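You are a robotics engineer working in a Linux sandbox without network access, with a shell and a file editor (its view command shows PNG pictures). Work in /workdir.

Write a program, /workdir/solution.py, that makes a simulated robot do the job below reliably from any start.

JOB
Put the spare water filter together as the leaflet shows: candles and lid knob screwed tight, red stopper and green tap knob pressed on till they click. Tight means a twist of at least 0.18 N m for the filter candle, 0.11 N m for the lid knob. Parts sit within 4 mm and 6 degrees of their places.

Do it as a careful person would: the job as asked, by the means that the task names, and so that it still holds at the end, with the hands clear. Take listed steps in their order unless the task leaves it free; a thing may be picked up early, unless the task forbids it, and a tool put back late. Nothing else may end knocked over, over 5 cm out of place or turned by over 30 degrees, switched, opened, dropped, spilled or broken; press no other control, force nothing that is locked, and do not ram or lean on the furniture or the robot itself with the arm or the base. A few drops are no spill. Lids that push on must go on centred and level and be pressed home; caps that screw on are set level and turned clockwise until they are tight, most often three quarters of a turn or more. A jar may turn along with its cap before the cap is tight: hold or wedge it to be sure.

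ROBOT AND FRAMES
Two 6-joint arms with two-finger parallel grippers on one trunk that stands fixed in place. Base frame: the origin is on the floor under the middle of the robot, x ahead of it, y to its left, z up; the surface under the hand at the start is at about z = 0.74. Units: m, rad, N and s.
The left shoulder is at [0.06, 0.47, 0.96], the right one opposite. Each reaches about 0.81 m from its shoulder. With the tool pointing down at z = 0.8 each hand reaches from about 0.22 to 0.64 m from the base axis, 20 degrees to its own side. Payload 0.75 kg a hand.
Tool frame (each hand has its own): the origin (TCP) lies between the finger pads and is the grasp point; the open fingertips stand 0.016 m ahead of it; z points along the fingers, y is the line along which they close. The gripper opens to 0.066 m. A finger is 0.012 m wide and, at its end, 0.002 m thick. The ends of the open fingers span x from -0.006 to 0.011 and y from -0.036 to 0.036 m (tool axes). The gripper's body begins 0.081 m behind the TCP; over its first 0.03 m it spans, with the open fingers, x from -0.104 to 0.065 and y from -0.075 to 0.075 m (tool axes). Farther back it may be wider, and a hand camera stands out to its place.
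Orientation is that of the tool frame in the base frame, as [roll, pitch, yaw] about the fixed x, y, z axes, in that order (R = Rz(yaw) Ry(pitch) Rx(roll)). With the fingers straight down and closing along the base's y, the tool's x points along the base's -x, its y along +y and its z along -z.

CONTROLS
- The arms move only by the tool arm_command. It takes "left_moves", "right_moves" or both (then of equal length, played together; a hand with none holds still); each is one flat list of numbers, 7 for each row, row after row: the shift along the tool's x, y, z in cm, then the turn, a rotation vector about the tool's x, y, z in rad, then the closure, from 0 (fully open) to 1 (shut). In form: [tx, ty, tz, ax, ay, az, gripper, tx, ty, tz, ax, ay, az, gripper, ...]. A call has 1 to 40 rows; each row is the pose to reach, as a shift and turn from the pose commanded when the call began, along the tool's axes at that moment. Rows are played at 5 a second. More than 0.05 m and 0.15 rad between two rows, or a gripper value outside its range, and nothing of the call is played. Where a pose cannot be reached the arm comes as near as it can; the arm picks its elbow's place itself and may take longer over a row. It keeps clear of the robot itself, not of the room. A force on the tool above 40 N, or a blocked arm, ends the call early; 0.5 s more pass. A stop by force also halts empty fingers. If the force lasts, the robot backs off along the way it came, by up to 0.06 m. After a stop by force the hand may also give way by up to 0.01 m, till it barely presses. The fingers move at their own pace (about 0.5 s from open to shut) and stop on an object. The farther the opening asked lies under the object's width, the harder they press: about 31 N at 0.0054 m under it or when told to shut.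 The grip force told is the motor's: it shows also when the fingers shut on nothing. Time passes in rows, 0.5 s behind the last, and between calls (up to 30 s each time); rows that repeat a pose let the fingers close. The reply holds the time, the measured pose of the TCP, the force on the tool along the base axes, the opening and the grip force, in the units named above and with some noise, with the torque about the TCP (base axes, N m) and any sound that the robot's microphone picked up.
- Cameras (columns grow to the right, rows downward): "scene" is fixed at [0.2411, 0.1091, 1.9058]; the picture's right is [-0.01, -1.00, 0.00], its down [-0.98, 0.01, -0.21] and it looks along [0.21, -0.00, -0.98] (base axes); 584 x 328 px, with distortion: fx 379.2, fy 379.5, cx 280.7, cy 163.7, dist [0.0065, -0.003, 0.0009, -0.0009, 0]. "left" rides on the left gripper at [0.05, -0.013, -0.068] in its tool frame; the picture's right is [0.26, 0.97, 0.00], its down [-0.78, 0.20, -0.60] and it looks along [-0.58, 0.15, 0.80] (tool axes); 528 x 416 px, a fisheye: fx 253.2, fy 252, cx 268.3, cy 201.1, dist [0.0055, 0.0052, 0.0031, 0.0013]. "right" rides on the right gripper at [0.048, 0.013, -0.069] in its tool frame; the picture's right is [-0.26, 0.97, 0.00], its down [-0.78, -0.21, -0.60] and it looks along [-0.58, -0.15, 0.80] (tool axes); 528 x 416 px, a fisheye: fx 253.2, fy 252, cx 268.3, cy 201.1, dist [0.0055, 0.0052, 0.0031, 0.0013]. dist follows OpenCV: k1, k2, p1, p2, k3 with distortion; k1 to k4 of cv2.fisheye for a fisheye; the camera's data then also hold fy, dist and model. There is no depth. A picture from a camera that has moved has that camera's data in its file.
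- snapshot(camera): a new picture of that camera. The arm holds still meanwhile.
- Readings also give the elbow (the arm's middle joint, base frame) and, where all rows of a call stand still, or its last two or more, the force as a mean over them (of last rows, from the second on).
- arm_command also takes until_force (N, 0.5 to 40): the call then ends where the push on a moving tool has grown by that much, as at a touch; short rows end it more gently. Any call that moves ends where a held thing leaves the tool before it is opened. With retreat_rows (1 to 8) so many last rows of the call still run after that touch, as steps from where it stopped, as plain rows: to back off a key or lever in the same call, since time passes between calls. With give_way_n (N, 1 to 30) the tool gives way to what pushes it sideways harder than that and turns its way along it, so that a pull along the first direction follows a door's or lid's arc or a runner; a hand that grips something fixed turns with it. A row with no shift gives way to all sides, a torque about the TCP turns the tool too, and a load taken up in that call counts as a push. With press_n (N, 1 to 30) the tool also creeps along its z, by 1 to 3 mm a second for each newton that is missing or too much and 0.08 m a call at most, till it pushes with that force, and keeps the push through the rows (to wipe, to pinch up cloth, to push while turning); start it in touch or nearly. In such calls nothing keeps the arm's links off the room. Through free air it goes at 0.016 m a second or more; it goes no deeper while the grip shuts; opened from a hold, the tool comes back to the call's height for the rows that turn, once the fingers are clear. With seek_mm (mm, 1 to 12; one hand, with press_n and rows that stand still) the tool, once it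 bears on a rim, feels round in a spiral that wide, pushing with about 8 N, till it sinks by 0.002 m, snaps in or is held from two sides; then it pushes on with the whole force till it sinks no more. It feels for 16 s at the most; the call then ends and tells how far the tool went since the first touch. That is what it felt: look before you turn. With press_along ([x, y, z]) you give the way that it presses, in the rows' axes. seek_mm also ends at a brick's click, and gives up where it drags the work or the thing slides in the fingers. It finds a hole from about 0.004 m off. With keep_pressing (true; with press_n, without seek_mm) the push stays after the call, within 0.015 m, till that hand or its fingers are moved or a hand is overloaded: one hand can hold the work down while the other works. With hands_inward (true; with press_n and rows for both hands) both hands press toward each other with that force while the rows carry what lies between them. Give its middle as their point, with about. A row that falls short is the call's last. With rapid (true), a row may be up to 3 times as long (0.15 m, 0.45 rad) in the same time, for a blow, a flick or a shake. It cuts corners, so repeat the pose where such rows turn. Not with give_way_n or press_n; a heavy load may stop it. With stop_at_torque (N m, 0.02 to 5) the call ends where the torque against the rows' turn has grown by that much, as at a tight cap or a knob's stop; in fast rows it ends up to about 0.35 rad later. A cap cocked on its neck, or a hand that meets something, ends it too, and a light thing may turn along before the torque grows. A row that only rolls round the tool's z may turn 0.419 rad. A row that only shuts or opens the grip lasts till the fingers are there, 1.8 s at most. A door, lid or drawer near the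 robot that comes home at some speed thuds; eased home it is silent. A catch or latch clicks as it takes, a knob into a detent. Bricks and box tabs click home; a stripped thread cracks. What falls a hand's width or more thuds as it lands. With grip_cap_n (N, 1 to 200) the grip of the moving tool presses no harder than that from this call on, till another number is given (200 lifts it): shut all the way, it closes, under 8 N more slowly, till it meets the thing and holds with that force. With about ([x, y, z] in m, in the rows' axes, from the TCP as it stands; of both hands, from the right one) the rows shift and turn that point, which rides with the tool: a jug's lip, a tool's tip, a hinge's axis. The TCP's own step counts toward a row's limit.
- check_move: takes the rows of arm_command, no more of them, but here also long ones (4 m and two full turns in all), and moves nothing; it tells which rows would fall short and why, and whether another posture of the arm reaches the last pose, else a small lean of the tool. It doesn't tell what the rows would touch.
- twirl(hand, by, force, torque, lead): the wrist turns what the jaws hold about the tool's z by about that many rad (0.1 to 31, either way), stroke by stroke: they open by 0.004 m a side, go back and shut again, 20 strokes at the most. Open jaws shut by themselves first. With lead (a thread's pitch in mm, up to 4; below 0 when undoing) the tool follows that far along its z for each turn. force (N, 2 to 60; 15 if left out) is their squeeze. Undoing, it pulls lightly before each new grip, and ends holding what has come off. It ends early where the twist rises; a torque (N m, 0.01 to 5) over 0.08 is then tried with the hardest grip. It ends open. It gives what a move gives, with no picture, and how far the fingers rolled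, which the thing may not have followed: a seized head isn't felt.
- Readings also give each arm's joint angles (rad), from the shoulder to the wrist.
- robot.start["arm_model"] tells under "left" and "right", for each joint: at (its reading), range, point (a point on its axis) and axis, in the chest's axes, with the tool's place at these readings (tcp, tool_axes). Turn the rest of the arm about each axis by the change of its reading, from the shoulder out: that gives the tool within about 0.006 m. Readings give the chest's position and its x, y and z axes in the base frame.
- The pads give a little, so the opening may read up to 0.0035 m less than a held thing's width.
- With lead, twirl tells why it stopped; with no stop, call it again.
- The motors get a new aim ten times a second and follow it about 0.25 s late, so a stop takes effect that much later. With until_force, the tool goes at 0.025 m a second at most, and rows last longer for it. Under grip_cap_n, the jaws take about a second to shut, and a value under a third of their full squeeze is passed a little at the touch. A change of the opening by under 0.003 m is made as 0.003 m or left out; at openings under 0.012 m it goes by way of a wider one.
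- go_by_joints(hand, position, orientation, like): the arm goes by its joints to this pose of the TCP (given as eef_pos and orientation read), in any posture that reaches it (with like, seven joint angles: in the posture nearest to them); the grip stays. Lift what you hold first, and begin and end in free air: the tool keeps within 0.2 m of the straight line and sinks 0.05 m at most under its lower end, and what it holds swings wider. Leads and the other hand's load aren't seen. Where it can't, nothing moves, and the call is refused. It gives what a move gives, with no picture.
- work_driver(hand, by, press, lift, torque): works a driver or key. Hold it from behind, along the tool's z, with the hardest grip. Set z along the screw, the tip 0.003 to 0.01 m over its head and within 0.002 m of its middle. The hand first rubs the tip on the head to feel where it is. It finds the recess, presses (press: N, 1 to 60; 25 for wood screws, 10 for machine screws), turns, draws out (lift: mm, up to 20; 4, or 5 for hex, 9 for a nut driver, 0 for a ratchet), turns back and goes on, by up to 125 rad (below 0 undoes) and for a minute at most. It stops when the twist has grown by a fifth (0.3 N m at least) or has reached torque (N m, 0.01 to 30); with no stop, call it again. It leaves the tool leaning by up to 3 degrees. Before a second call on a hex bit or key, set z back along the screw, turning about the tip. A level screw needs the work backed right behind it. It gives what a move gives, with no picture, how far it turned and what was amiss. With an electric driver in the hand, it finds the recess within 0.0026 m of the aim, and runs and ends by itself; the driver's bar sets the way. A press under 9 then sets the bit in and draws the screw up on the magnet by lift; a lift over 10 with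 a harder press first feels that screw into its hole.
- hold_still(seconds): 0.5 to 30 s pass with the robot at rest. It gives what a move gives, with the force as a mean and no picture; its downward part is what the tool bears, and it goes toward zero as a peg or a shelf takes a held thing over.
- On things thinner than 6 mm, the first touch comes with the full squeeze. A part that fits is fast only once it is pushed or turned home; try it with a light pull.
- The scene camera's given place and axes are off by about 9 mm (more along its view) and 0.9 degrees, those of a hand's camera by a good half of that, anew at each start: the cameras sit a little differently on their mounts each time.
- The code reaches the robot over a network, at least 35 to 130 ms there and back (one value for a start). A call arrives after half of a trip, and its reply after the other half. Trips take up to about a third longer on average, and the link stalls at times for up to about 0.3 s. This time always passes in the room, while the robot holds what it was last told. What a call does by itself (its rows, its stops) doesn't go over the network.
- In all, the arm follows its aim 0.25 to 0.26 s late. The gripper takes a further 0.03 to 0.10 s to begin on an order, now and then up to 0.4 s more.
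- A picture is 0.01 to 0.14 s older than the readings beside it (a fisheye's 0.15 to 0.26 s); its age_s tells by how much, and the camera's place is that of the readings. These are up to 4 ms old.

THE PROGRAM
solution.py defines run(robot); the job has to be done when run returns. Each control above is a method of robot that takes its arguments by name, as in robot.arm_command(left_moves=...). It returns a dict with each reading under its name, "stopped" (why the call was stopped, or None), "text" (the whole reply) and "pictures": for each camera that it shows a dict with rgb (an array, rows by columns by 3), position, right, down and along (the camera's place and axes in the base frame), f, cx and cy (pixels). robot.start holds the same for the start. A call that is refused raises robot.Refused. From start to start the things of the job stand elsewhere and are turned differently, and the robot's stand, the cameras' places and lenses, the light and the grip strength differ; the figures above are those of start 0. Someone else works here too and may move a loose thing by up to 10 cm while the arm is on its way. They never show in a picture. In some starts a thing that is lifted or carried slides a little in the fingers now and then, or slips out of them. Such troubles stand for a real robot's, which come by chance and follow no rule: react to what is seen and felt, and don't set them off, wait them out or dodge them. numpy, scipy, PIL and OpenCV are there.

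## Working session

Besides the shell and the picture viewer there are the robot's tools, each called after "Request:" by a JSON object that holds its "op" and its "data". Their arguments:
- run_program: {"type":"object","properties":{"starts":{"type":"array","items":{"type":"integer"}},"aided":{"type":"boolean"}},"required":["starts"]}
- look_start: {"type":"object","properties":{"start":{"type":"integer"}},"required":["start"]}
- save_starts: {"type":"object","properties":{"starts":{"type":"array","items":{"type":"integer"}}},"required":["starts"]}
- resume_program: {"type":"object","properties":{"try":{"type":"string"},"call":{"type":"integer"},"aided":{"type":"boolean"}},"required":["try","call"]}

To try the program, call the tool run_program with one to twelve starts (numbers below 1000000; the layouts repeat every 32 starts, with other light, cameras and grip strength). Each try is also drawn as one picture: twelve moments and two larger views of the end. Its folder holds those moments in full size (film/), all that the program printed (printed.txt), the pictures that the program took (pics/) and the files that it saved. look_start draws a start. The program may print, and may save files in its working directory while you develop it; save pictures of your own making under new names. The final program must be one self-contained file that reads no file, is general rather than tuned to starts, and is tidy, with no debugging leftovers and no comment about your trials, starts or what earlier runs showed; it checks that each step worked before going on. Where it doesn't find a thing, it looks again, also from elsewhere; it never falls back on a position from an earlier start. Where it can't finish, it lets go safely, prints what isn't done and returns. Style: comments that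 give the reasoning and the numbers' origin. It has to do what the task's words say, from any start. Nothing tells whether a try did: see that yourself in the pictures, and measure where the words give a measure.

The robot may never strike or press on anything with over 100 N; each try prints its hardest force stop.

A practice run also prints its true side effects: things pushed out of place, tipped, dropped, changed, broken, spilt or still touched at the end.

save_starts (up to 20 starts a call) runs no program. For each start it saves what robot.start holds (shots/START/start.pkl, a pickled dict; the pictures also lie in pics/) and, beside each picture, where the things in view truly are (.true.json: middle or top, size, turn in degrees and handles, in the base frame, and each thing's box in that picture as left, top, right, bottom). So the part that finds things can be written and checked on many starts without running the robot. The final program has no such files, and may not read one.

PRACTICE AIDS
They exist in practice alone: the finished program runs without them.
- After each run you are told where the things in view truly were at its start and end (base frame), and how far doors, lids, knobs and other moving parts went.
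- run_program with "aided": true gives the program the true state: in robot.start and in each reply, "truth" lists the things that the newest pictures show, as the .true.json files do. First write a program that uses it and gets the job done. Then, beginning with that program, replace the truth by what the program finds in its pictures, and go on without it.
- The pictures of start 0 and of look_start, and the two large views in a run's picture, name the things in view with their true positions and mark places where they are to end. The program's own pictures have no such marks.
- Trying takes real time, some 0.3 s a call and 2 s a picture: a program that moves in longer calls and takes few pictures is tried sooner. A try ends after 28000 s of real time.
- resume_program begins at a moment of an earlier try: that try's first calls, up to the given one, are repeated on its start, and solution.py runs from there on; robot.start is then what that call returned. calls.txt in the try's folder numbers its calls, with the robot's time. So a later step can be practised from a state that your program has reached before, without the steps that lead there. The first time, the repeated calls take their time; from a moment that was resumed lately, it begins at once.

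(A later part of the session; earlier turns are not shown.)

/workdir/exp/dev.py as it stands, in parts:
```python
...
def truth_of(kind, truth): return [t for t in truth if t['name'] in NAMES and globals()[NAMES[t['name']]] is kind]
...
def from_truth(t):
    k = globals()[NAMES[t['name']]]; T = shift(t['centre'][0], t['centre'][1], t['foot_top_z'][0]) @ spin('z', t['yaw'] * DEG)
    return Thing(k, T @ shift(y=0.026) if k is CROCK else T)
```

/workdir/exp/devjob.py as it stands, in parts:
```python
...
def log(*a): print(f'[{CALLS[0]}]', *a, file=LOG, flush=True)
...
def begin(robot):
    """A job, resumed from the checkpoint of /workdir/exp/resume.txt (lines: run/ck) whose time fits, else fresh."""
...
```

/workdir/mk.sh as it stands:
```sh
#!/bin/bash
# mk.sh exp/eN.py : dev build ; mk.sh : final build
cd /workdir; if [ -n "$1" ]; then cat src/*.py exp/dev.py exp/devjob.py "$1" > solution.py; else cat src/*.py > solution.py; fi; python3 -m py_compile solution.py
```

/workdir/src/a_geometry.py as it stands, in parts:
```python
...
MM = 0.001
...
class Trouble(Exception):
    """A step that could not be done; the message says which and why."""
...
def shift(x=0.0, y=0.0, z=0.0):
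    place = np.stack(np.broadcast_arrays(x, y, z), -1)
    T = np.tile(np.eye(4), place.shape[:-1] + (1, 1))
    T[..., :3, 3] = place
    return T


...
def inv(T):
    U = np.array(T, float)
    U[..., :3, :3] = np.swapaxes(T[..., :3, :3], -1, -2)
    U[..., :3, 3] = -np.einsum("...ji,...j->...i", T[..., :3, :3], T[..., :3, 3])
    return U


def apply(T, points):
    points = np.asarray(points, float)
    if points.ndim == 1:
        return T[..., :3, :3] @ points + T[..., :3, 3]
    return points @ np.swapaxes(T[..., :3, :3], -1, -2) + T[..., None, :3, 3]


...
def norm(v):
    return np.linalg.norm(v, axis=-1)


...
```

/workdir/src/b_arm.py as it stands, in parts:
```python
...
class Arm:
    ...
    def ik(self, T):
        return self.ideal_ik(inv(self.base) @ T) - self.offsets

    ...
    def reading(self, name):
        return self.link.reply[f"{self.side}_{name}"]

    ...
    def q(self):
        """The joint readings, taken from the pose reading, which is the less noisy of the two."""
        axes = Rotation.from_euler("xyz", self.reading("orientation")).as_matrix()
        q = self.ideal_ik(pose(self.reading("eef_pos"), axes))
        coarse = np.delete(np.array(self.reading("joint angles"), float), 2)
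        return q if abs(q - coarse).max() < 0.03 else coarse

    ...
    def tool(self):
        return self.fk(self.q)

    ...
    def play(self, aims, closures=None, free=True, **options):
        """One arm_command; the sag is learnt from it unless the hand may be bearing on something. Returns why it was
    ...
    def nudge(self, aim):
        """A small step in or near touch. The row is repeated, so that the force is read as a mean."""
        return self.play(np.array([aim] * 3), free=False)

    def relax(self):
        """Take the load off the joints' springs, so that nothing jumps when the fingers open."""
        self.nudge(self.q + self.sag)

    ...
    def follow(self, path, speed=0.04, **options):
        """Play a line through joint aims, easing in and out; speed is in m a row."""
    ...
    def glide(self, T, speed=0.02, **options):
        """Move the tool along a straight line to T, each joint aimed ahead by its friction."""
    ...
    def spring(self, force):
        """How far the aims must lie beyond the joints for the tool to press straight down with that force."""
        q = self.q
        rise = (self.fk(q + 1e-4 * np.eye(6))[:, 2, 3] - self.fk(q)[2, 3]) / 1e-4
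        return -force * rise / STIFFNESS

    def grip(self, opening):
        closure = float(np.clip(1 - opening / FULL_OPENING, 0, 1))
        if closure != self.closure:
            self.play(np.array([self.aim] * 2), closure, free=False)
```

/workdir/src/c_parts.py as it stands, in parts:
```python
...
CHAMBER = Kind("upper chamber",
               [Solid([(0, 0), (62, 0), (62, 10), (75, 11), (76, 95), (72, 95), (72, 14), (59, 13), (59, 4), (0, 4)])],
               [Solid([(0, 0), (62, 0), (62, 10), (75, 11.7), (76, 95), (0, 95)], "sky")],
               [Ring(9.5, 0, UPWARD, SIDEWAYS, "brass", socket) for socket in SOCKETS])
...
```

```bash
cd /workdir && cat exp/dev.py exp/devjob.py exp/e11.py exp/e12.py exp/p1.py lib.py; cat exp/resume.txt
```

```text
# ---- development helpers
import pickle
np.set_printoptions(precision=4, suppress=True, linewidth=170)
CAL = {8: {'right': ([0.3, 0, 0.3, -1.5, 2.1, -0.1], [8.5, 0.8, 1.5, -2.2, -0.2, 1.5]), 'left': ([0.9, -0.1, 0.2, -3.2, -1.3, 1.9], [-1.9, -1.8, 0.6, 1.2, 3.7, -3.6])}}
def set_cal(arm, s):
    o, b = CAL[s][arm.side]; arm.offsets = np.radians(o); arm.base = shift(*arm.shoulder) @ twist(np.array(b) * MM) @ shift(*-arm.shoulder)
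def down(p, yaw=0., tilt=0.): return shift(*p) @ spin('z', yaw) @ spin('y', np.pi - tilt)
def tr(link, name): return [t for t in link.reply['truth'] if t['name'] == name]
def brief(link, name): return [(t['centre'], t['yaw'], t['tilt']) for t in tr(link, name)]
def extra(reply):
    return ' | '.join(l for l in reply['text'].split('\n') if not re.match(r'(left_|right_|chest|time|truth|right joints|left joints)', l))[:400]
NAMES = {'water filter leaflet': 'LEAFLET', 'filter crock': 'CROCK', 'upper chamber': 'CHAMBER', 'filter lid': 'LID', 'filter collar': 'COLLAR', 'mineral cartridge': 'CARTRIDGE', 'candle seal': 'SEAL', 'tap knob': 'TAP_KNOB', 'lid knob': 'LID_KNOB', 'blanking stopper': 'STOPPER', 'filter candle': 'CANDLE', 'candle holder': 'HOLDER'}
def truth_of(kind, truth): return [t for t in truth if t['name'] in NAMES and globals()[NAMES[t['name']]] is kind]
def miss(thing, truth, T=None):
    T = thing.T if T is None else T; m = apply(T, thing.kind.middle if thing.kind is not CROCK else [0, -0.026, 0.06]); ts = truth_of(thing.kind, truth)
    if not ts: return f'{thing.name}: no truth'
    t = min(ts, key=lambda t: norm(m - t['centre'])); s = f"{thing.name} {' '.join('%.1f' % v for v in (m - t['centre']) / MM)}"
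    if thing.kind in (CROCK, CHAMBER, HOLDER, LEAFLET): s += f" yaw {wrap(np.arctan2(T[1,0], T[0,0]) - t['yaw'] * DEG) / DEG:.1f}"
    if t['tilt'] or T[2, 2] < 0.9995: s += f" tilt {np.arccos(np.clip(T[2,2],-1,1)) / DEG:.0f}/{t['tilt']}"
    return s
def draw(view, world, S=2, reach=3):
    im = cv2.resize(view.lens['rgb'], None, fx=S, fy=S, interpolation=cv2.INTER_CUBIC)
    for st in [view.outline(t, world) for t in world if t.arm in (None, view.arm)] + [view.finger_outline()]:
        for colour, P, N in st:
            off, _, sight, found = view.edges(colour, P, N, reach)
            for p, s, f in zip(view.project(P), sight, found & (abs(off) < 2)):
                if s: cv2.circle(im, tuple(np.round((p * S + (S - 1) / 2) * 8).astype(int)), 7, (0, 255, 0) if f else (255, 0, 255), -1, cv2.LINE_AA, 3)
    return im[::-1, ::-1]
def sheet(ims, cols, out='/workdir/v/a.png', f=1):
    while len(ims) % cols: ims = ims + [ims[0] * 0]
    W = np.vstack([np.hstack(ims[i:i + cols]) for i in range(0, len(ims), cols)])
    if f != 1: W = cv2.resize(W, None, fx=f, fy=f, interpolation=cv2.INTER_AREA)
    cv2.imwrite(out, W[..., ::-1])
def load_survey(run):
    start, log = pickle.load(open(f'/workdir/runs/{run}/log.pkl', 'rb'))
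    class Rb: pass
    rb = Rb(); rb.start = start; link = Link(rb); arms = {h: Arm(link, h) for h in ('left', 'right')}
    return arms, [View(arms[h], p) for h, p, r in log], log[-1][2]['truth']
def load_old(run, arms=None):
    L = pickle.load(open(f'/workdir/runs/{run}/log.pkl', 'rb'))
    class Rb: pass
    rb = Rb(); rb.start = L[0][1]; link = Link(rb); arms = arms or {h: Arm(link, h) for h in ('left', 'right')}; views = []; r = rb.start
    for e in L:
        if e[0] != 'snap': r = e[-1]
        elif e[1] in arms and r[e[1] + '_grip_width'] > 0.064:
            v = View(arms[e[1]], e[2]['pictures'][e[1]])
            if v.q[4] < 1.95: views.append(v)
    return arms, views, r['truth']
def rectify(view, T, half, res=0.25, gamma=1., tick=10, lines=()):
    a = np.arange(-half[0], half[0], res) + res / 2; b = -(np.arange(-half[1], half[1], res) + res / 2)
    P = np.stack(np.meshgrid(a, b, [0]), -1)[:, :, 0] * MM
    im = (255 * (sample(view.lens['rgb'], view.project(apply(inv(view.camera) @ T, P))) / 255.) ** gamma).astype(np.uint8).copy()
    px = lambda x, y: (int(round((x + half[0]) / res)), int(round((half[1] - y) / res)))
    for x in range(-int(half[0]) // tick * tick, int(half[0]) + 1, tick):
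        for y in range(-int(half[1]) // tick * tick, int(half[1]) + 1, tick): cv2.circle(im, px(x, y), 3 if x == y == 0 else 1, (255, 255, 0), -1)
    for l in lines: cv2.polylines(im, [np.array([px(*p) for p in l])], False, (0, 255, 0), 1)
    return im
def from_truth(t):
    k = globals()[NAMES[t['name']]]; T = shift(t['centre'][0], t['centre'][1], t['foot_top_z'][0]) @ spin('z', t['yaw'] * DEG)
    return Thing(k, T @ shift(y=0.026) if k is CROCK else T)


# ---- dev wrapper: logging and checkpoints
import os, time, traceback
KINDS = {k.name: k for k in (CROCK, CHAMBER, LID, COLLAR, CARTRIDGE, SEAL, TAP_KNOB, LID_KNOB, STOPPER, CANDLE, HOLDER, LEAFLET)}
LOG = open('log.txt', 'w'); CALLS = [0]; VIEWS = []
def log(*a): print(f'[{CALLS[0]}]', *a, file=LOG, flush=True)
_call = Link.call
def call(self, control, **k):
    r = _call(self, control, **k); CALLS[0] += 1
    if r.get('stopped') or 'heard' in r['text'] or control in ('twirl',) or 'seek_mm' in k: log('   >>', control, {a: b for a, b in k.items() if 'moves' not in a}, re.sub('; the commanded pose.*|the force on the tool changed by as much as was asked', '', extra(r)))
    return r
Link.call = call
def state_of(job):
    return dict(arms=[{k: v for k, v in a.__dict__.items() if k not in ('link', 'held')} for a in job.arms], calls=CALLS[0],
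                things=[(t.name, {k: v for k, v in t.__dict__.items() if k not in ('kind', 'arm', 'marks')}, t.arm and t.arm.side, len(t.marks) > len(t.kind.marks)) for t in job.world],
                rest={k: v for k, v in job.__dict__.items() if k in ('table', 'site')})
def restore(job, s):
    for a, d in zip(job.arms, s['arms']): a.__dict__.update(d); a.held = None
    job.world = []; job.__dict__.update(s['rest']); job.missing = []
    for n, d, side, keyed in s['things']:
        t = Thing(KINDS[n], d['T']); t.__dict__.update(d); job.world.append(t)
        if keyed: t.marks = t.kind.marks + t.kind.keys
        if side: t.arm = [a for a in job.arms if a.side == side][0]; t.arm.held = t
def checkpoint(job, name):
    pickle.dump(state_of(job), open(f'ck_{name}.pkl', 'wb')); log('CHECKPOINT', name, f't={job.link.reply["time"]:.0f}')
def resume(job, path):
    s = pickle.load(open('/workdir/runs/' + path, 'rb')); restore(job, s); CALLS[0] = s['calls']
def where(job, thing):
    T = thing.T if thing.arm is None else thing.arm.tool @ thing.T
    return miss(thing, job.link.reply['truth'], T) if 'truth' in job.link.reply else thing.name
_look = Hands.look
def look(self, arm):
    v = _look(self, arm); VIEWS.append(v)
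    pickle.dump((arm.side, v.lens, arm.width, state_of(self), self.link.reply.get('truth')), open(f'view_{CALLS[0]:04d}.pkl', 'wb')); v.n = CALLS[0]
    return v
Hands.look = look
_sighted = Hands.sighted
def sighted(self, thing, views, *a, **k):
    before = thing.T; r = _sighted(self, thing, views, *a, **k); d = inv(before) @ thing.T
    log(f'  saw {"held " if thing.arm else ""}{where(self, thing)} score {thing.score:.2f} moved {norm(thing.middle - apply(before, thing.kind.middle)) / MM:.1f}/{norm(untwist(d)[3:]) / DEG:.1f}')
    if views: cv2.imwrite(f'v_{views[-1].n:04d}.jpg', draw(views[-1], self.world, 1.5)[..., ::-1])
    return r
Hands.sighted = sighted
def traced(name, show=lambda self, r, *a, **k: ''):
    f = getattr(Job, name)
    def g(self, *a, **k):
        t = time.time(); r = f(self, *a, **k); log(f' {name} {show(self, r, *a, **k)} ({time.time() - t:.0f}s)'); return r
    setattr(Job, name, g)
traced('next_move', lambda s, r, t, *a, **k: f'{t.name} {r[0].side} lean {lean_of(r[1]) / DEG:.0f} -> {r[2].carrier and r[2].carrier.name} {r[2].T[:3, 3].round(3)}')
traced('take', lambda s, r, arm, t, tool: f'{t.name} width {arm.width / MM:.1f} tool miss {((arm.tool[:3, 3] - tool[:3, 3]) / MM).round(1)}')
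traced('lower', lambda s, r, arm, *a, **k: f'{r / MM:.1f} F {arm.reading("wrist_force")}')
traced('set_down', lambda s, r, arm, p: '')
traced('drag_leg', lambda s, r, *a: f'{r[0].side} {r[2]}')
def rel(job, thing, carrier):
    """true place of thing's middle in the carrier's true frame, mm"""
    tt = job.link.reply['truth']; T = thing.T if thing.arm is None else thing.arm.tool @ thing.T; m = apply(T, thing.kind.middle)
    a = truth_of(thing.kind, tt); c = truth_of(carrier.kind, tt)
    if not a or not c: return 'no truth'
    a = min(a, key=lambda t: norm(m - t['centre'])); C = from_truth(c[0]).T
    return f"{thing.name} in {carrier.name}: {(apply(inv(C), a['centre']) / MM).round(1)} foot {a['foot_top_z']} tilt {a['tilt']} yaw {a['yaw']}/{c[0]['yaw']}"
_lower = Job.lower
def lower(self, arm, *a, **k):
    r = _lower(self, arm, *a, **k)
    if arm.held and 'truth' in self.link.reply: log('      held', where(self, arm.held), '|', rel(self, arm.held, min([t for t in self.world if t.kind in (HOLDER, CROCK)], key=lambda t: norm(t.middle - arm.tool[:3, 3]))))
    return r
Job.lower = lower
def begin(robot):
    """A job, resumed from the checkpoint of /workdir/exp/resume.txt (lines: run/ck) whose time fits, else fresh."""
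    job = Job(robot)
    if robot.start['time'] > 1:
        S = [(p, pickle.load(open('/workdir/runs/' + p, 'rb'))) for p in open('/workdir/exp/resume.txt').read().split()]
        p = min(S, key=lambda e: sum(abs(d['aim'] - a.q).sum() for d, a in zip(e[1]['arms'], job.arms)))[0]
        resume(job, p); log('resumed', p); job.stage = p.split('ck_')[1][:-4]
    else: job.stage = ''
    return job
def stack_log(job):
    tt = job.link.reply['truth']; c = truth_of(CROCK, tt)
    if not c: return log('   no crock in truth')
    C = from_truth(c[0]).T; C[2, 3] = TABLE
    log('   STACK crock', C[:3, 3], c[0]['yaw'], c[0]['tilt'], *[f"| {t['name']} {(apply(inv(C), t['centre']) / MM).round(1)} yaw {t['yaw']} tilt {t['tilt']}" for t in tt if t['name'] in NAMES and t is not c[0] and norm((t['centre'] - C[:3, 3])[:2]) < 0.125 and t['centre'][2] > 0.775])
_spring = Arm.spring
def spring(self, f):
    log('     spring', f, self.tool[:3, 3] * 1000, self.reading('wrist_force'), self.reading('torque'), f'w {self.width * 1000:.1f}'); return _spring(self, f)
Arm.spring = spring
def fetch(job, thing, seat, height=0.03):
    while True:
        arm, tool, target = job.next_move(thing, seat)
        if target is seat:
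            views = job.views_of(apply(seat.T, [0, 0, 0.01]), 2, 0.13, [arm]); job.sighted(seat.carrier, views); stack_log(job)
            job.take(arm, thing, tool); return arm, job.bring(arm, seat, height)
        job.take(arm, thing, tool); job.set_down(arm, target)
def leave(job, arm, seat):
    thing = arm.held; log('   height', (arm.tool @ thing.T)[2, 3] - seat.T[2, 3]); stack_log(job)
    arm.follow([arm.q + arm.sag], 0.01); job.let_go(arm); thing.T = seat.T; thing.fitted = True
    arm.glide(job.above(arm, arm.tool, 0.03)); job.look(arm); stack_log(job)
def s_drawn(job): job.draw_crock(); job.one(CROCK).fitted = True
def s_tap(job):
    knob = job.one(TAP_KNOB); arm, seat = fetch(job, knob, Seat(job.one(CROCK), PEG @ shift(z=0.002)))
    job.hover(arm, seat, 0.014); job.feel_in(arm, seat, 0.008); log('snap', job.press(arm, 20)); leave(job, arm, seat)
def plain(job, kind, seat, depth):
    t = [t for t in job.things(kind) if not t.fitted][0]; arm, seat = fetch(job, t, seat, depth + 0.025)
    job.hover(arm, seat, depth + 0.008); stack_log(job); arm.settle(shift(z=depth + 0.003) @ seat.T @ inv(t.T)); arm.trim(t.T[:3, 3], seat.T[:3, 3])
    job.lower(arm, shift(z=-0.006) @ seat.T @ inv(t.T)); return arm, seat
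def s_cartridge(job): leave(job, *plain(job, CARTRIDGE, Seat(job.one(CROCK), shift(z=0.007)), 0.02))
def s_collar(job):
    leave(job, *plain(job, COLLAR, Seat(job.one(CROCK), shift(z=0.112)), 0.008)); job.one(COLLAR).T = job.one(CROCK).T @ shift(z=0.112)
def s_chamber(job):
    ch = job.one(CHAMBER); views = job.views_of(apply(ch.T, [0, 0, 0.01]), 2, 0.2); job.sighted(ch, views); log('turn', find_turn(views, ch, job.world)); job.sighted(ch, views)
    leave(job, *plain(job, CHAMBER, Seat(job.one(COLLAR), shift(z=0.0097), True), 0.01))
def s_stopper(job):
    arm, seat = plain(job, STOPPER, Seat(job.one(CHAMBER), STOPPER_HOLE @ shift(z=-0.006)), 0.008); log('snap', job.press(arm, 28)); leave(job, arm, seat)
def s_seal(job, k): leave(job, *plain(job, SEAL, Seat(job.one(CHAMBER), SOCKETS[k] @ shift(z=-0.0025)), 0.008))
def s_candle_set(job, k):
    arm, seat = plain(job, CANDLE, Seat(job.one(CHAMBER), SOCKETS[k] @ shift(z=-0.001)), 0.012); job.seat = seat; stack_log(job)
STEPS = [('survey', Job.survey), ('cleared', Job.clear_the_way), ('drawn', s_drawn), ('tap', s_tap), ('cartridge', s_cartridge), ('collar', s_collar), ('chamber', s_chamber), ('stopper', s_stopper),
         ('seal0', lambda j: s_seal(j, 0)), ('seal1', lambda j: s_seal(j, 1)), ('candleset', lambda j: s_candle_set(j, 0))]
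def run(robot):
    job = begin(robot); names = [n for n, _ in STEPS]
    try:
        for name, step in STEPS[names.index(job.stage) + 1 if job.stage else 0:]:
            step(job); checkpoint(job, name)
    except Exception: log(traceback.format_exc())
def stack_log(job, base=CHAMBER):
    tt = job.link.reply['truth']; c = truth_of(base, tt)
    if not c: return log('   no base in truth')
    C = from_truth(c[0]).T
    log('   STACK', C[:3, 3], c[0]['yaw'], c[0]['tilt'], *[f"| {t['name']} {(apply(inv(C), t['centre']) / MM).round(1)} y{t['yaw']:.0f} t{t['tilt']}" for t in tt if t['name'] in NAMES and t is not c[0] and norm((t['centre'] - C[:3, 3])[:2]) < 0.07])
def fetch(job, kind, seat, depth):
    t = min([t for t in job.things(kind) if not t.fitted], key=lambda t: norm(t.middle - SHOULDER['right'])); arm = None
    while not arm: arm = job.move(t, seat)
    seat = job.hover(arm, seat, depth); stack_log(job); T = seat.T @ inv(t.T)
    arm.settle(shift(z=depth + 0.004) @ T); arm.trim(t.T[:3, 3], seat.T[:3, 3]); stack_log(job)
    log('   HEIGHT', job.lower(arm, shift(z=-0.008) @ T, depth + 0.012) - 0.008); stack_log(job); return arm, seat
def leave(job, arm, seat):
    arm.held.fitted = True; job.let_go(arm, seat.T); job.look(arm); stack_log(job)
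def s_chamber(job):
    ch = job.one(CHAMBER); views = job.views_of(apply(ch.T, [0, 0, 0.01]), 2, 0.2); job.sighted(ch, views); log('turn', find_turn(views, ch, job.world)); job.sighted(ch, views); ch.fitted = True
def s_seal(job, k): leave(job, *fetch(job, SEAL, Seat(job.one(CHAMBER), SOCKETS[k] @ shift(z=-0.0025)), 0.008))
def s_candle_set(job, k): fetch(job, CANDLE, Seat(job.one(CHAMBER), SOCKETS[k] @ shift(z=-0.001)), 0.012)
def s_twirl(job):
    arm = job.arms[1]
    for k in range(4):
        r = job.link.call('twirl', hand='right', by=3.0, force=20, torque=0.25, lead=2); log(arm.tool[:3, 3], arm.reading('wrist_force'), arm.width)
        job.link.call('snapshot', camera='right'); job.link.call('hold_still', seconds=0.5); stack_log(job)
STEPS = [('survey', Job.survey), ('chamber', s_chamber), ('seal0', lambda j: s_seal(j, 0)), ('seal1', lambda j: s_seal(j, 1)), ('candleset', lambda j: s_candle_set(j, 0)), ('twirl', s_twirl)]
def run(robot):
    job = begin(robot); names = [n for n, _ in STEPS]
    try:
        for name, step in STEPS[names.index(job.stage) + 1 if job.stage else 0:]:
            step(job); checkpoint(job, name)
    except Exception: log(traceback.format_exc())
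exec(open('lib.py').read()); import time,sys,os
from truth import truth
def fake(s):
    class Rb: pass
    rb=Rb(); rb.start=pickle.load(open(f'shots/{s}/start.pkl','rb')); link=Link(rb)
    class FA(Arm):
        q=property(lambda self:self._q if hasattr(self,'_q') else PARK); width=property(lambda self:getattr(self,'_w',0.066))
    P=Planner([FA(link,'left'),FA(link,'right')]); tt=truth(s)
    for t in tt:
        if t['name'] not in NAMES: continue
        th=from_truth(t)
        if th.kind in (CANDLE,STOPPER):
            r=th.kind.rests[0]; th.T=shift(*t['centre'][:2],TABLE)@spin('z',t['yaw']*DEG+np.pi/2)@shift(*-apply(r,th.kind.middle)[:2])@r
        P.world.append(th)
    hx=P.things(HOLDER)[0].T[0,3]; edge=min([0.19,0.24,0.29],key=lambda e:abs(hx-0.13-e))
    if s in (9,23): edge={9:0.19,23:0.24}[s]
    hy=P.things(HOLDER)[0].T[1,3] if s!=23 else -0.385; P.table=np.maximum(np.minimum(CELLS[...,0]-edge,0.65-abs(CELLS[...,1]-hy-0.337)),0)
    return P
def go(P,arm,T,log):
    for o in P.arms:
        if o is not arm: o._q=PARK
    up,ac,dn=P.route(arm,T); arm._q=arm.ik(T)
    if len(ac)>1: log.append('via')
def carry_out(P,thing,log,seat=None,**k):
    for n in range(5):
        m=P.next_move(thing,seat,**k)
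        if m is None: return
        arm,tool,target=m; hold=HOLDS[thing.kind]; arm._w=hold.opening
        go(P,arm,shift(z=0.05)@tool if np.isfinite(arm.strain(arm.ik(shift(z=0.05)@tool))) else shift(z=0.03)@tool,log); arm._q=arm.ik(tool); arm._w=hold.width
        thing.T=inv(tool)@thing.T; thing.arm=arm; arm.held=thing
        t2=P.seating_turn(arm,target); T=t2.T@inv(thing.T); go(P,arm,shift(z=0.025)@T,log); arm._q=arm.ik(T)
        thing.T=t2.T; thing.arm=None; arm.held=None; arm._w=hold.release
        log.append(f"{thing.name[:5] if n==0 else ''}{arm.side[0].upper()}{lean_of(tool)/DEG:.0f}>{lean_of(T)/DEG:.0f}"+('' if target is seat else 'H' if target.carrier else '(%.2f,%.2f)'%tuple(thing.middle[:2])))
        if target is seat or seat is None: return
    raise Trouble('loop')
for s in map(int,sys.argv[1:]):
    P=fake(s); log=[]; t0=time.time(); one=lambda k:P.things(k)[0]
    try:
        crock=one(CROCK); site=P.choose_site(crock); log.append('site(%.2f,%.2f|%.2f,%.2f)'%(*site[:2],*[norm((site-a.shoulder)[:2]) for a in P.arms])); room=P.swept(crock,site)
        for n in range(9):
            w=P.in_the_way(crock,site)
            if not w: break
            carry_out(P,w[0][0],log,takers=w[0][1],keep_clear=w[0][2])
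        for n in range(4):
            if norm((crock.T[:3,3]-site)[:2])<0.005: break
            arm,tool,leg=P.drag_leg(crock,site); crock.T=shift(*leg)@crock.T; log.append(f'drag{arm.side[0]}{lean_of(tool)/DEG:.0f}:{norm(leg):.2f}')
        ch=one(CHAMBER)
        for t,seat in [(one(TAP_KNOB),Seat(crock,PEG)),*[(t,Seat(crock,shift(z=.007))) for t in P.things(CARTRIDGE)],(one(COLLAR),Seat(crock,shift(z=.112))),(ch,Seat(crock,shift(z=.1217),True)),
            (one(STOPPER),Seat(ch,STOPPER_HOLE@shift(z=-.006))),*[(t,Seat(ch,k@shift(z=-.0025))) for t,k in zip(P.things(SEAL),SOCKETS)],*[(t,Seat(ch,k@shift(z=-.001))) for t,k in zip(P.things(CANDLE),SOCKETS)],
            (one(LID),Seat(ch,shift(z=.087))),*[(t,Seat(one(LID),shift(z=.034))) for t in P.things(LID_KNOB)]]:
            carry_out(P,t,log,seat)
    except Exception as e: log.append(f'!!! {type(e).__name__} {e}')
    print(s,f'{time.time()-t0:.0f}s',' '.join(log),flush=True)
import glob
exec(''.join(open(f).read() for f in sorted(glob.glob('/workdir/src/*.py'))+['/workdir/exp/dev.py']))
import os
def load_view(run, n):
    """(view, job-like world, truth) of a dev picture"""
    side, lens, width, s, truth = pickle.load(open(f'/workdir/runs/{run}/view_{n:04d}.pkl', 'rb'))
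    class Rb: pass
    rb = Rb(); rb.start = dict(pickle.load(open('/workdir/shots/0/start.pkl', 'rb'))); rb.start[side + '_grip_width'] = width
    job = Job(rb); restore(job, s); arm = [a for a in job.arms if a.side == side][0]
    return View(arm, lens), job, truth
_d = open('/workdir/exp/devjob.py').read()
KINDS = {k.name: k for k in (CROCK, CHAMBER, LID, COLLAR, CARTRIDGE, SEAL, TAP_KNOB, LID_KNOB, STOPPER, CANDLE, HOLDER, LEAFLET)}
exec(_d[_d.index('def restore'):_d.index('def checkpoint')])
def load_ck(path):
    class Rb: pass
    rb = Rb(); rb.start = dict(pickle.load(open('/workdir/shots/0/start.pkl', 'rb'))); job = Job(rb); restore(job, pickle.load(open('/workdir/runs/' + path, 'rb')))
    return job
013_start3/ck_cleared.pkl 013_start13/ck_cleared.pkl
```

View /workdir/start0/pics/000_scene.png

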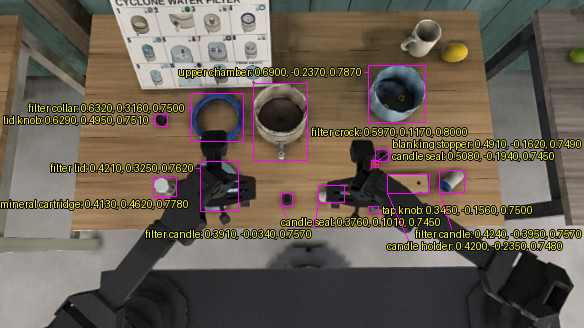

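```bash
cd /workdir && ls runs v | head -100; ls runs/018_start3 | head -30; tail -40 runs/018_start3/log.txt | cut -c1-330
```

```text
runs:
003_start3
004_start8
005_start8
006_start27
006_start4
006_start8
007_start8
008_start8
009_start8
010_start0
010_start10
010_start13
010_start17
010_start24
010_start29
010_start3
010_start6
010_start7
010_start8
011_start13
011_start3
012_start13
012_start3
013_start13
013_start3
014_start13
015_start13
016_start13
017_start0
017_start10
017_start13
017_start3
018_start11
018_start12
018_start3
018_start6

v:
a.png
b.png
o1.txt
o2.txt
scenes0.png
scenes16.png
scenes24.png
scenes8.png
calls.txt
ck_candleset.pkl
ck_chamber.pkl
ck_seal0.pkl
ck_seal1.pkl
ck_survey.pkl
ck_twirl.pkl
film
film.png
log.txt
pics
printed.txt
solution.py
v_0074.jpg
v_0083.jpg
v_0089.jpg
v_0103.jpg
v_0107.jpg
v_0142.jpg
v_0149.jpg
v_0162.jpg
v_0166.jpg
v_0193.jpg
v_0208.jpg
v_0229.jpg
v_0236.jpg
v_0250.jpg
v_0276.jpg
v_0283.jpg
v_0299.jpg
[218]  set_down  (25s)
[218]  next_move candle right lean 46 -> holder [ 0.322 -0.322  0.748] (0s)
[229]   saw holder 3.0 0.5 0.3 yaw 0.4 score 0.79 moved 0.5/0.2
[236]   saw candle 0.5 2.0 0.1 tilt 91/92 score 0.57 moved 1.6/0.8
[242]  lower -0.7 F [-3.2, -1.8, 3.9] (4s)
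[243]  take candle width 31.3 tool miss [-1.2 -0.  -1. ] (12s)
[250]   saw held candle 2.7 0.2 -0.8 tilt 2/1 score 0.77 moved 1.4/1.6
[250]   saw holder 2.8 0.5 0.6 yaw 0.4 score 0.70 moved 0.4/0.0
[263]  lower 2.1 F [-1.0, -1.0, 6.6] (10s)
[263]       held candle 3.5 0.2 -1.0 tilt 0/1 | candle in holder: [-62.    0.1  48. ] foot [0.747, 0.83] tilt 1 yaw -67.0/-89.0
[266]  set_down  (26s)
[266]  next_move candle right lean 0 -> upper chamber [ 0.48  -0.217  0.747] (0s)
[276]   saw upper chamber 2.5 1.7 1.0 yaw -1.0 score 0.70 moved 0.8/1.7
[283]   saw candle 3.5 0.5 -0.8 score 0.73 moved 2.6/0.2
[292]  lower -1.2 F [-1.0, -0.5, 0.6] (3s)
[293]  take candle width 31.7 tool miss [-1.3  1.1 -3. ] (13s)
[299]   saw held candle 3.7 2.4 -0.3 score 0.51 moved 0.5/0.1
[299]   saw upper chamber 2.6 1.7 0.9 yaw -1.0 score 0.74 moved 0.1/0.0
[303]   saw held candle 3.1 2.2 -0.2 tilt 0/1 score 0.61 moved 0.2/0.2
[303]   saw upper chamber 2.6 1.6 1.2 yaw -1.0 score 0.64 moved 0.3/0.0
[303]    STACK [ 0.49  -0.249  0.74 ] -90.0 0 | candle seal [-33.  -9.  12.] y-28 t13 | candle seal [ 30. -11.   8.] y56 t0 | filter candle [-30. -11.  74.] y-54 t1
[312]    STACK [ 0.49  -0.249  0.74 ] -90.0 0 | candle seal [-33. -10.  12.] y-27 t12 | candle seal [ 30. -11.   8.] y56 t0 | filter candle [-29. -12.  64.] y-54 t0
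[324]  lower 9.9 F [1.7, 0.7, 5.5] (11s)
[324]       held candle 3.4 2.2 -0.8 | candle in crock: [-173.4  -83.2   50. ] foot [0.749, 0.831] tilt 0 yaw -54.0/86.0
[324]    HEIGHT 0.0019438327679135517
[324]    STACK [ 0.49 -0.25  0.74] -90.0 0 | candle seal [-30. -12.   8.] y-18 t0 | candle seal [ 30. -13.   8.] y57 t0 | filter candle [-30. -12.  50.] y-54 t0
[324] CHECKPOINT candleset t=442
[325]    >> twirl {'hand': 'right', 'by': 3.0, 'force': 20, 'torque': 0.25, 'lead': 2} fingers rolled: 3.002 | strokes: 2
[325] [ 0.4805 -0.2169  0.8156] [-0.2, -0.1, 1.4] 0.049
[327]    STACK [ 0.49 -0.25  0.74] -91.0 0 | candle seal [-29.8 -12.5   8. ] y-18 t0 | candle seal [ 30.2 -12.5   8. ] y56 t0 | filter candle [-29.8 -12.5  49. ] y134 t0
[328]    >> twirl {'hand': 'right', 'by': 3.0, 'force': 20, 'torque': 0.25, 'lead': 2} fingers rolled: 3.002 | strokes: 3
[328] [ 0.4813 -0.2153  0.8167] [0.8, 0.8, 0.2] 0.0492
[330]    STACK [ 0.487 -0.246  0.74 ] -91.0 0 | candle seal [-29.8 -11.5   8. ] y-19 t0 | candle seal [ 30.2 -12.5   8. ] y56 t0 | filter candle [-30.8 -11.5  48. ] y-32 t0
[331]    >> twirl {'hand': 'right', 'by': 3.0, 'force': 20, 'torque': 0.25, 'lead': 2} fingers rolled: 3.002 | strokes: 2
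[331] [ 0.4834 -0.2119  0.8186] [-0.5, -0.2, 0.6] 0.0497
[333]    STACK [ 0.472 -0.244  0.74 ] -125.0 0 | candle seal [-29.4 -12.    8. ] y-53 t0 | candle seal [ 30.8 -12.6   8. ] y22 t0 | filter candle [-30.  -11.2  47. ] y158 t0
[334]    >> twirl {'hand': 'right', 'by': 3.0, 'force': 20, 'torque': 0.25, 'lead': 2} fingers rolled: 3.002 | strokes: 3
[334] [ 0.4868 -0.2087  0.8202] [0.5, 0.6, -0.7] 0.0504
[336]    STACK [ 0.471 -0.236  0.74 ] -136.0 0 | candle seal [-30.2 -12.5   8. ] y-64 t0 | candle seal [ 30.6 -12.9   8. ] y11 t0 | filter candle [-30.2 -12.5  47. ] y-9 t0
[336] CHECKPOINT twirl t=517
```

```bash
cd /workdir && cat > exp/e13.py <<'EOF'
def stack_log(job, base=CHAMBER):
    tt = job.link.reply['truth']; c = truth_of(base, tt)
    if not c: return 'no base in truth'
    C = from_truth(c[0]).T
    return f"{(C[:2, 3] / MM).round(0)} {c[0]['yaw']} " + ' '.join(f"| {(apply(inv(C), t['centre']) / MM).round(0)} y{t['yaw'] - c[0]['yaw']:.0f} t{t['tilt']}" for t in tt if t['name'] == 'filter candle' and norm((t['centre'] - C[:3, 3])[:2]) < 0.07)
def show(job, arm, tag=''):
    log(tag, f'q5 {arm.q[5]:.3f} lag {(arm.aim[5] - arm.q[5]) * 7:.3f} T {arm.reading("torque")[2]:.2f} F {arm.reading("wrist_force")} tool {(arm.tool[:3, 3] / MM).round(1)} w {arm.width / MM:.1f}', stack_log(job))
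def run(robot):
    job = begin(robot); arm = job.arms[1]; t0 = time.time()
    try:
        show(job, arm, 'begin'); log(robot.start['arm_model']['right'])
        for stroke in range(3):
            if stroke:
                arm.relax(); arm.grip(0.040); show(job, arm, 'open')
                if stroke == 1: arm.glide(shift(z=0.005) @ arm.tool)
                aim = arm.aim.copy(); aim[5] = -2.6; arm.follow([aim]); show(job, arm, 'back'); arm.grip(0); show(job, arm, 'shut')
            base = arm.q + arm.sag; push = arm.spring(12); base[5] = arm.aim[5]
            arm.nudge(base + push); show(job, arm, 'push'); z0 = arm.tool
            roll = arm.aim[5]
            while roll < 2.7:
                lag = (arm.aim[5] - arm.q[5]) * 7
                step = 0.3 if lag < 0.07 else 0.04
                aim = arm.ik(shift(z=arm.tool[2, 3] - z0[2, 3]) @ z0) + arm.sag + push
                rows = np.array([aim] * 4); rows[:, 5] = roll + step * np.array([1 / 2, 1, 1, 1]); roll += step
                arm.play(rows, free=False); show(job, arm)
                if lag > 1.2 or 'crack' in ' '.join(job.link.sounds): raise Trouble('done')
    except Exception: log(traceback.format_exc())
    log(time.time() - t0)
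EOF
echo "018_start3/ck_candleset.pkl 018_start12/ck_candleset.pkl" > exp/resume.txt; ./mk.sh exp/e13.py
```

```text
(no output)
```

Request:
{"op": "resume_program", "data": {"try": "018_start3", "call": 324, "aided": true}}

```text
start 3: the program ran to its end; ended at 631 s after 128 calls; force stops 0; side effects: wf candle0 is still touched; picture: runs/019_start3/film.png
truly, at the start (base frame, m): filter crock middle [0.433, -0.043, 0.8], turned 86.0 degrees; mineral cartridge middle [0.353, 0.294, 0.778], turned 121.0 degrees; filter collar middle [0.498, 0.186, 0.75], turned -95.0 degrees; upper chamber middle [0.49, -0.25, 0.787], turned -90.0 degrees; filter lid middle [0.305, 0.137, 0.762], turned -92.0 degrees; candle seal middle [0.422, -0.502, 0.745], turned -89.0 degrees; candle seal middle [0.619, -0.276, 0.745], turned -97.0 degrees; tap knob middle [0.37, -0.178, 0.75], turned -56.0 degrees; blanking stopper middle [0.566, -0.343, 0.749], turned 1.0 degrees; lid knob middle [0.559, 0.394, 0.751], turned -118.0 degrees; filter candle middle [0.315, -0.209, 0.757], turned 11.0 degrees; filter candle middle [0.472, -0.397, 0.757], turned 135.0 degrees; candle holder middle [0.32, -0.385, 0.748], turned -90.0 degrees
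truly, at the end (base frame, m): filter crock middle [0.433, -0.043, 0.8], turned 86.0 degrees; mineral cartridge middle [0.353, 0.294, 0.778], turned 121.0 degrees; filter collar middle [0.498, 0.186, 0.75], turned -95.0 degrees; upper chamber middle [0.481, -0.249, 0.788], turned -96.0 degrees; filter lid middle [0.305, 0.137, 0.762], turned -92.0 degrees; candle seal middle [0.473, -0.218, 0.748], turned -24.0 degrees; candle seal middle [0.466, -0.278, 0.748], turned 51.0 degrees; tap knob middle [0.37, -0.178, 0.75], turned -56.0 degrees; blanking stopper middle [0.566, -0.343, 0.749], turned 1.0 degrees; lid knob middle [0.559, 0.394, 0.751], turned -118.0 degrees; filter candle middle [0.473, -0.218, 0.786], turned 175.0 degrees; filter candle middle [0.472, -0.397, 0.757], turned 135.0 degrees; candle holder middle [0.316, -0.386, 0.748], turned -87.0 degrees; water filter leaflet middle [0.75, 0.062, 0.873], turned -103.0 degrees; mug middle [0.77, -0.47, 0.787], turned 110.0 degrees
```

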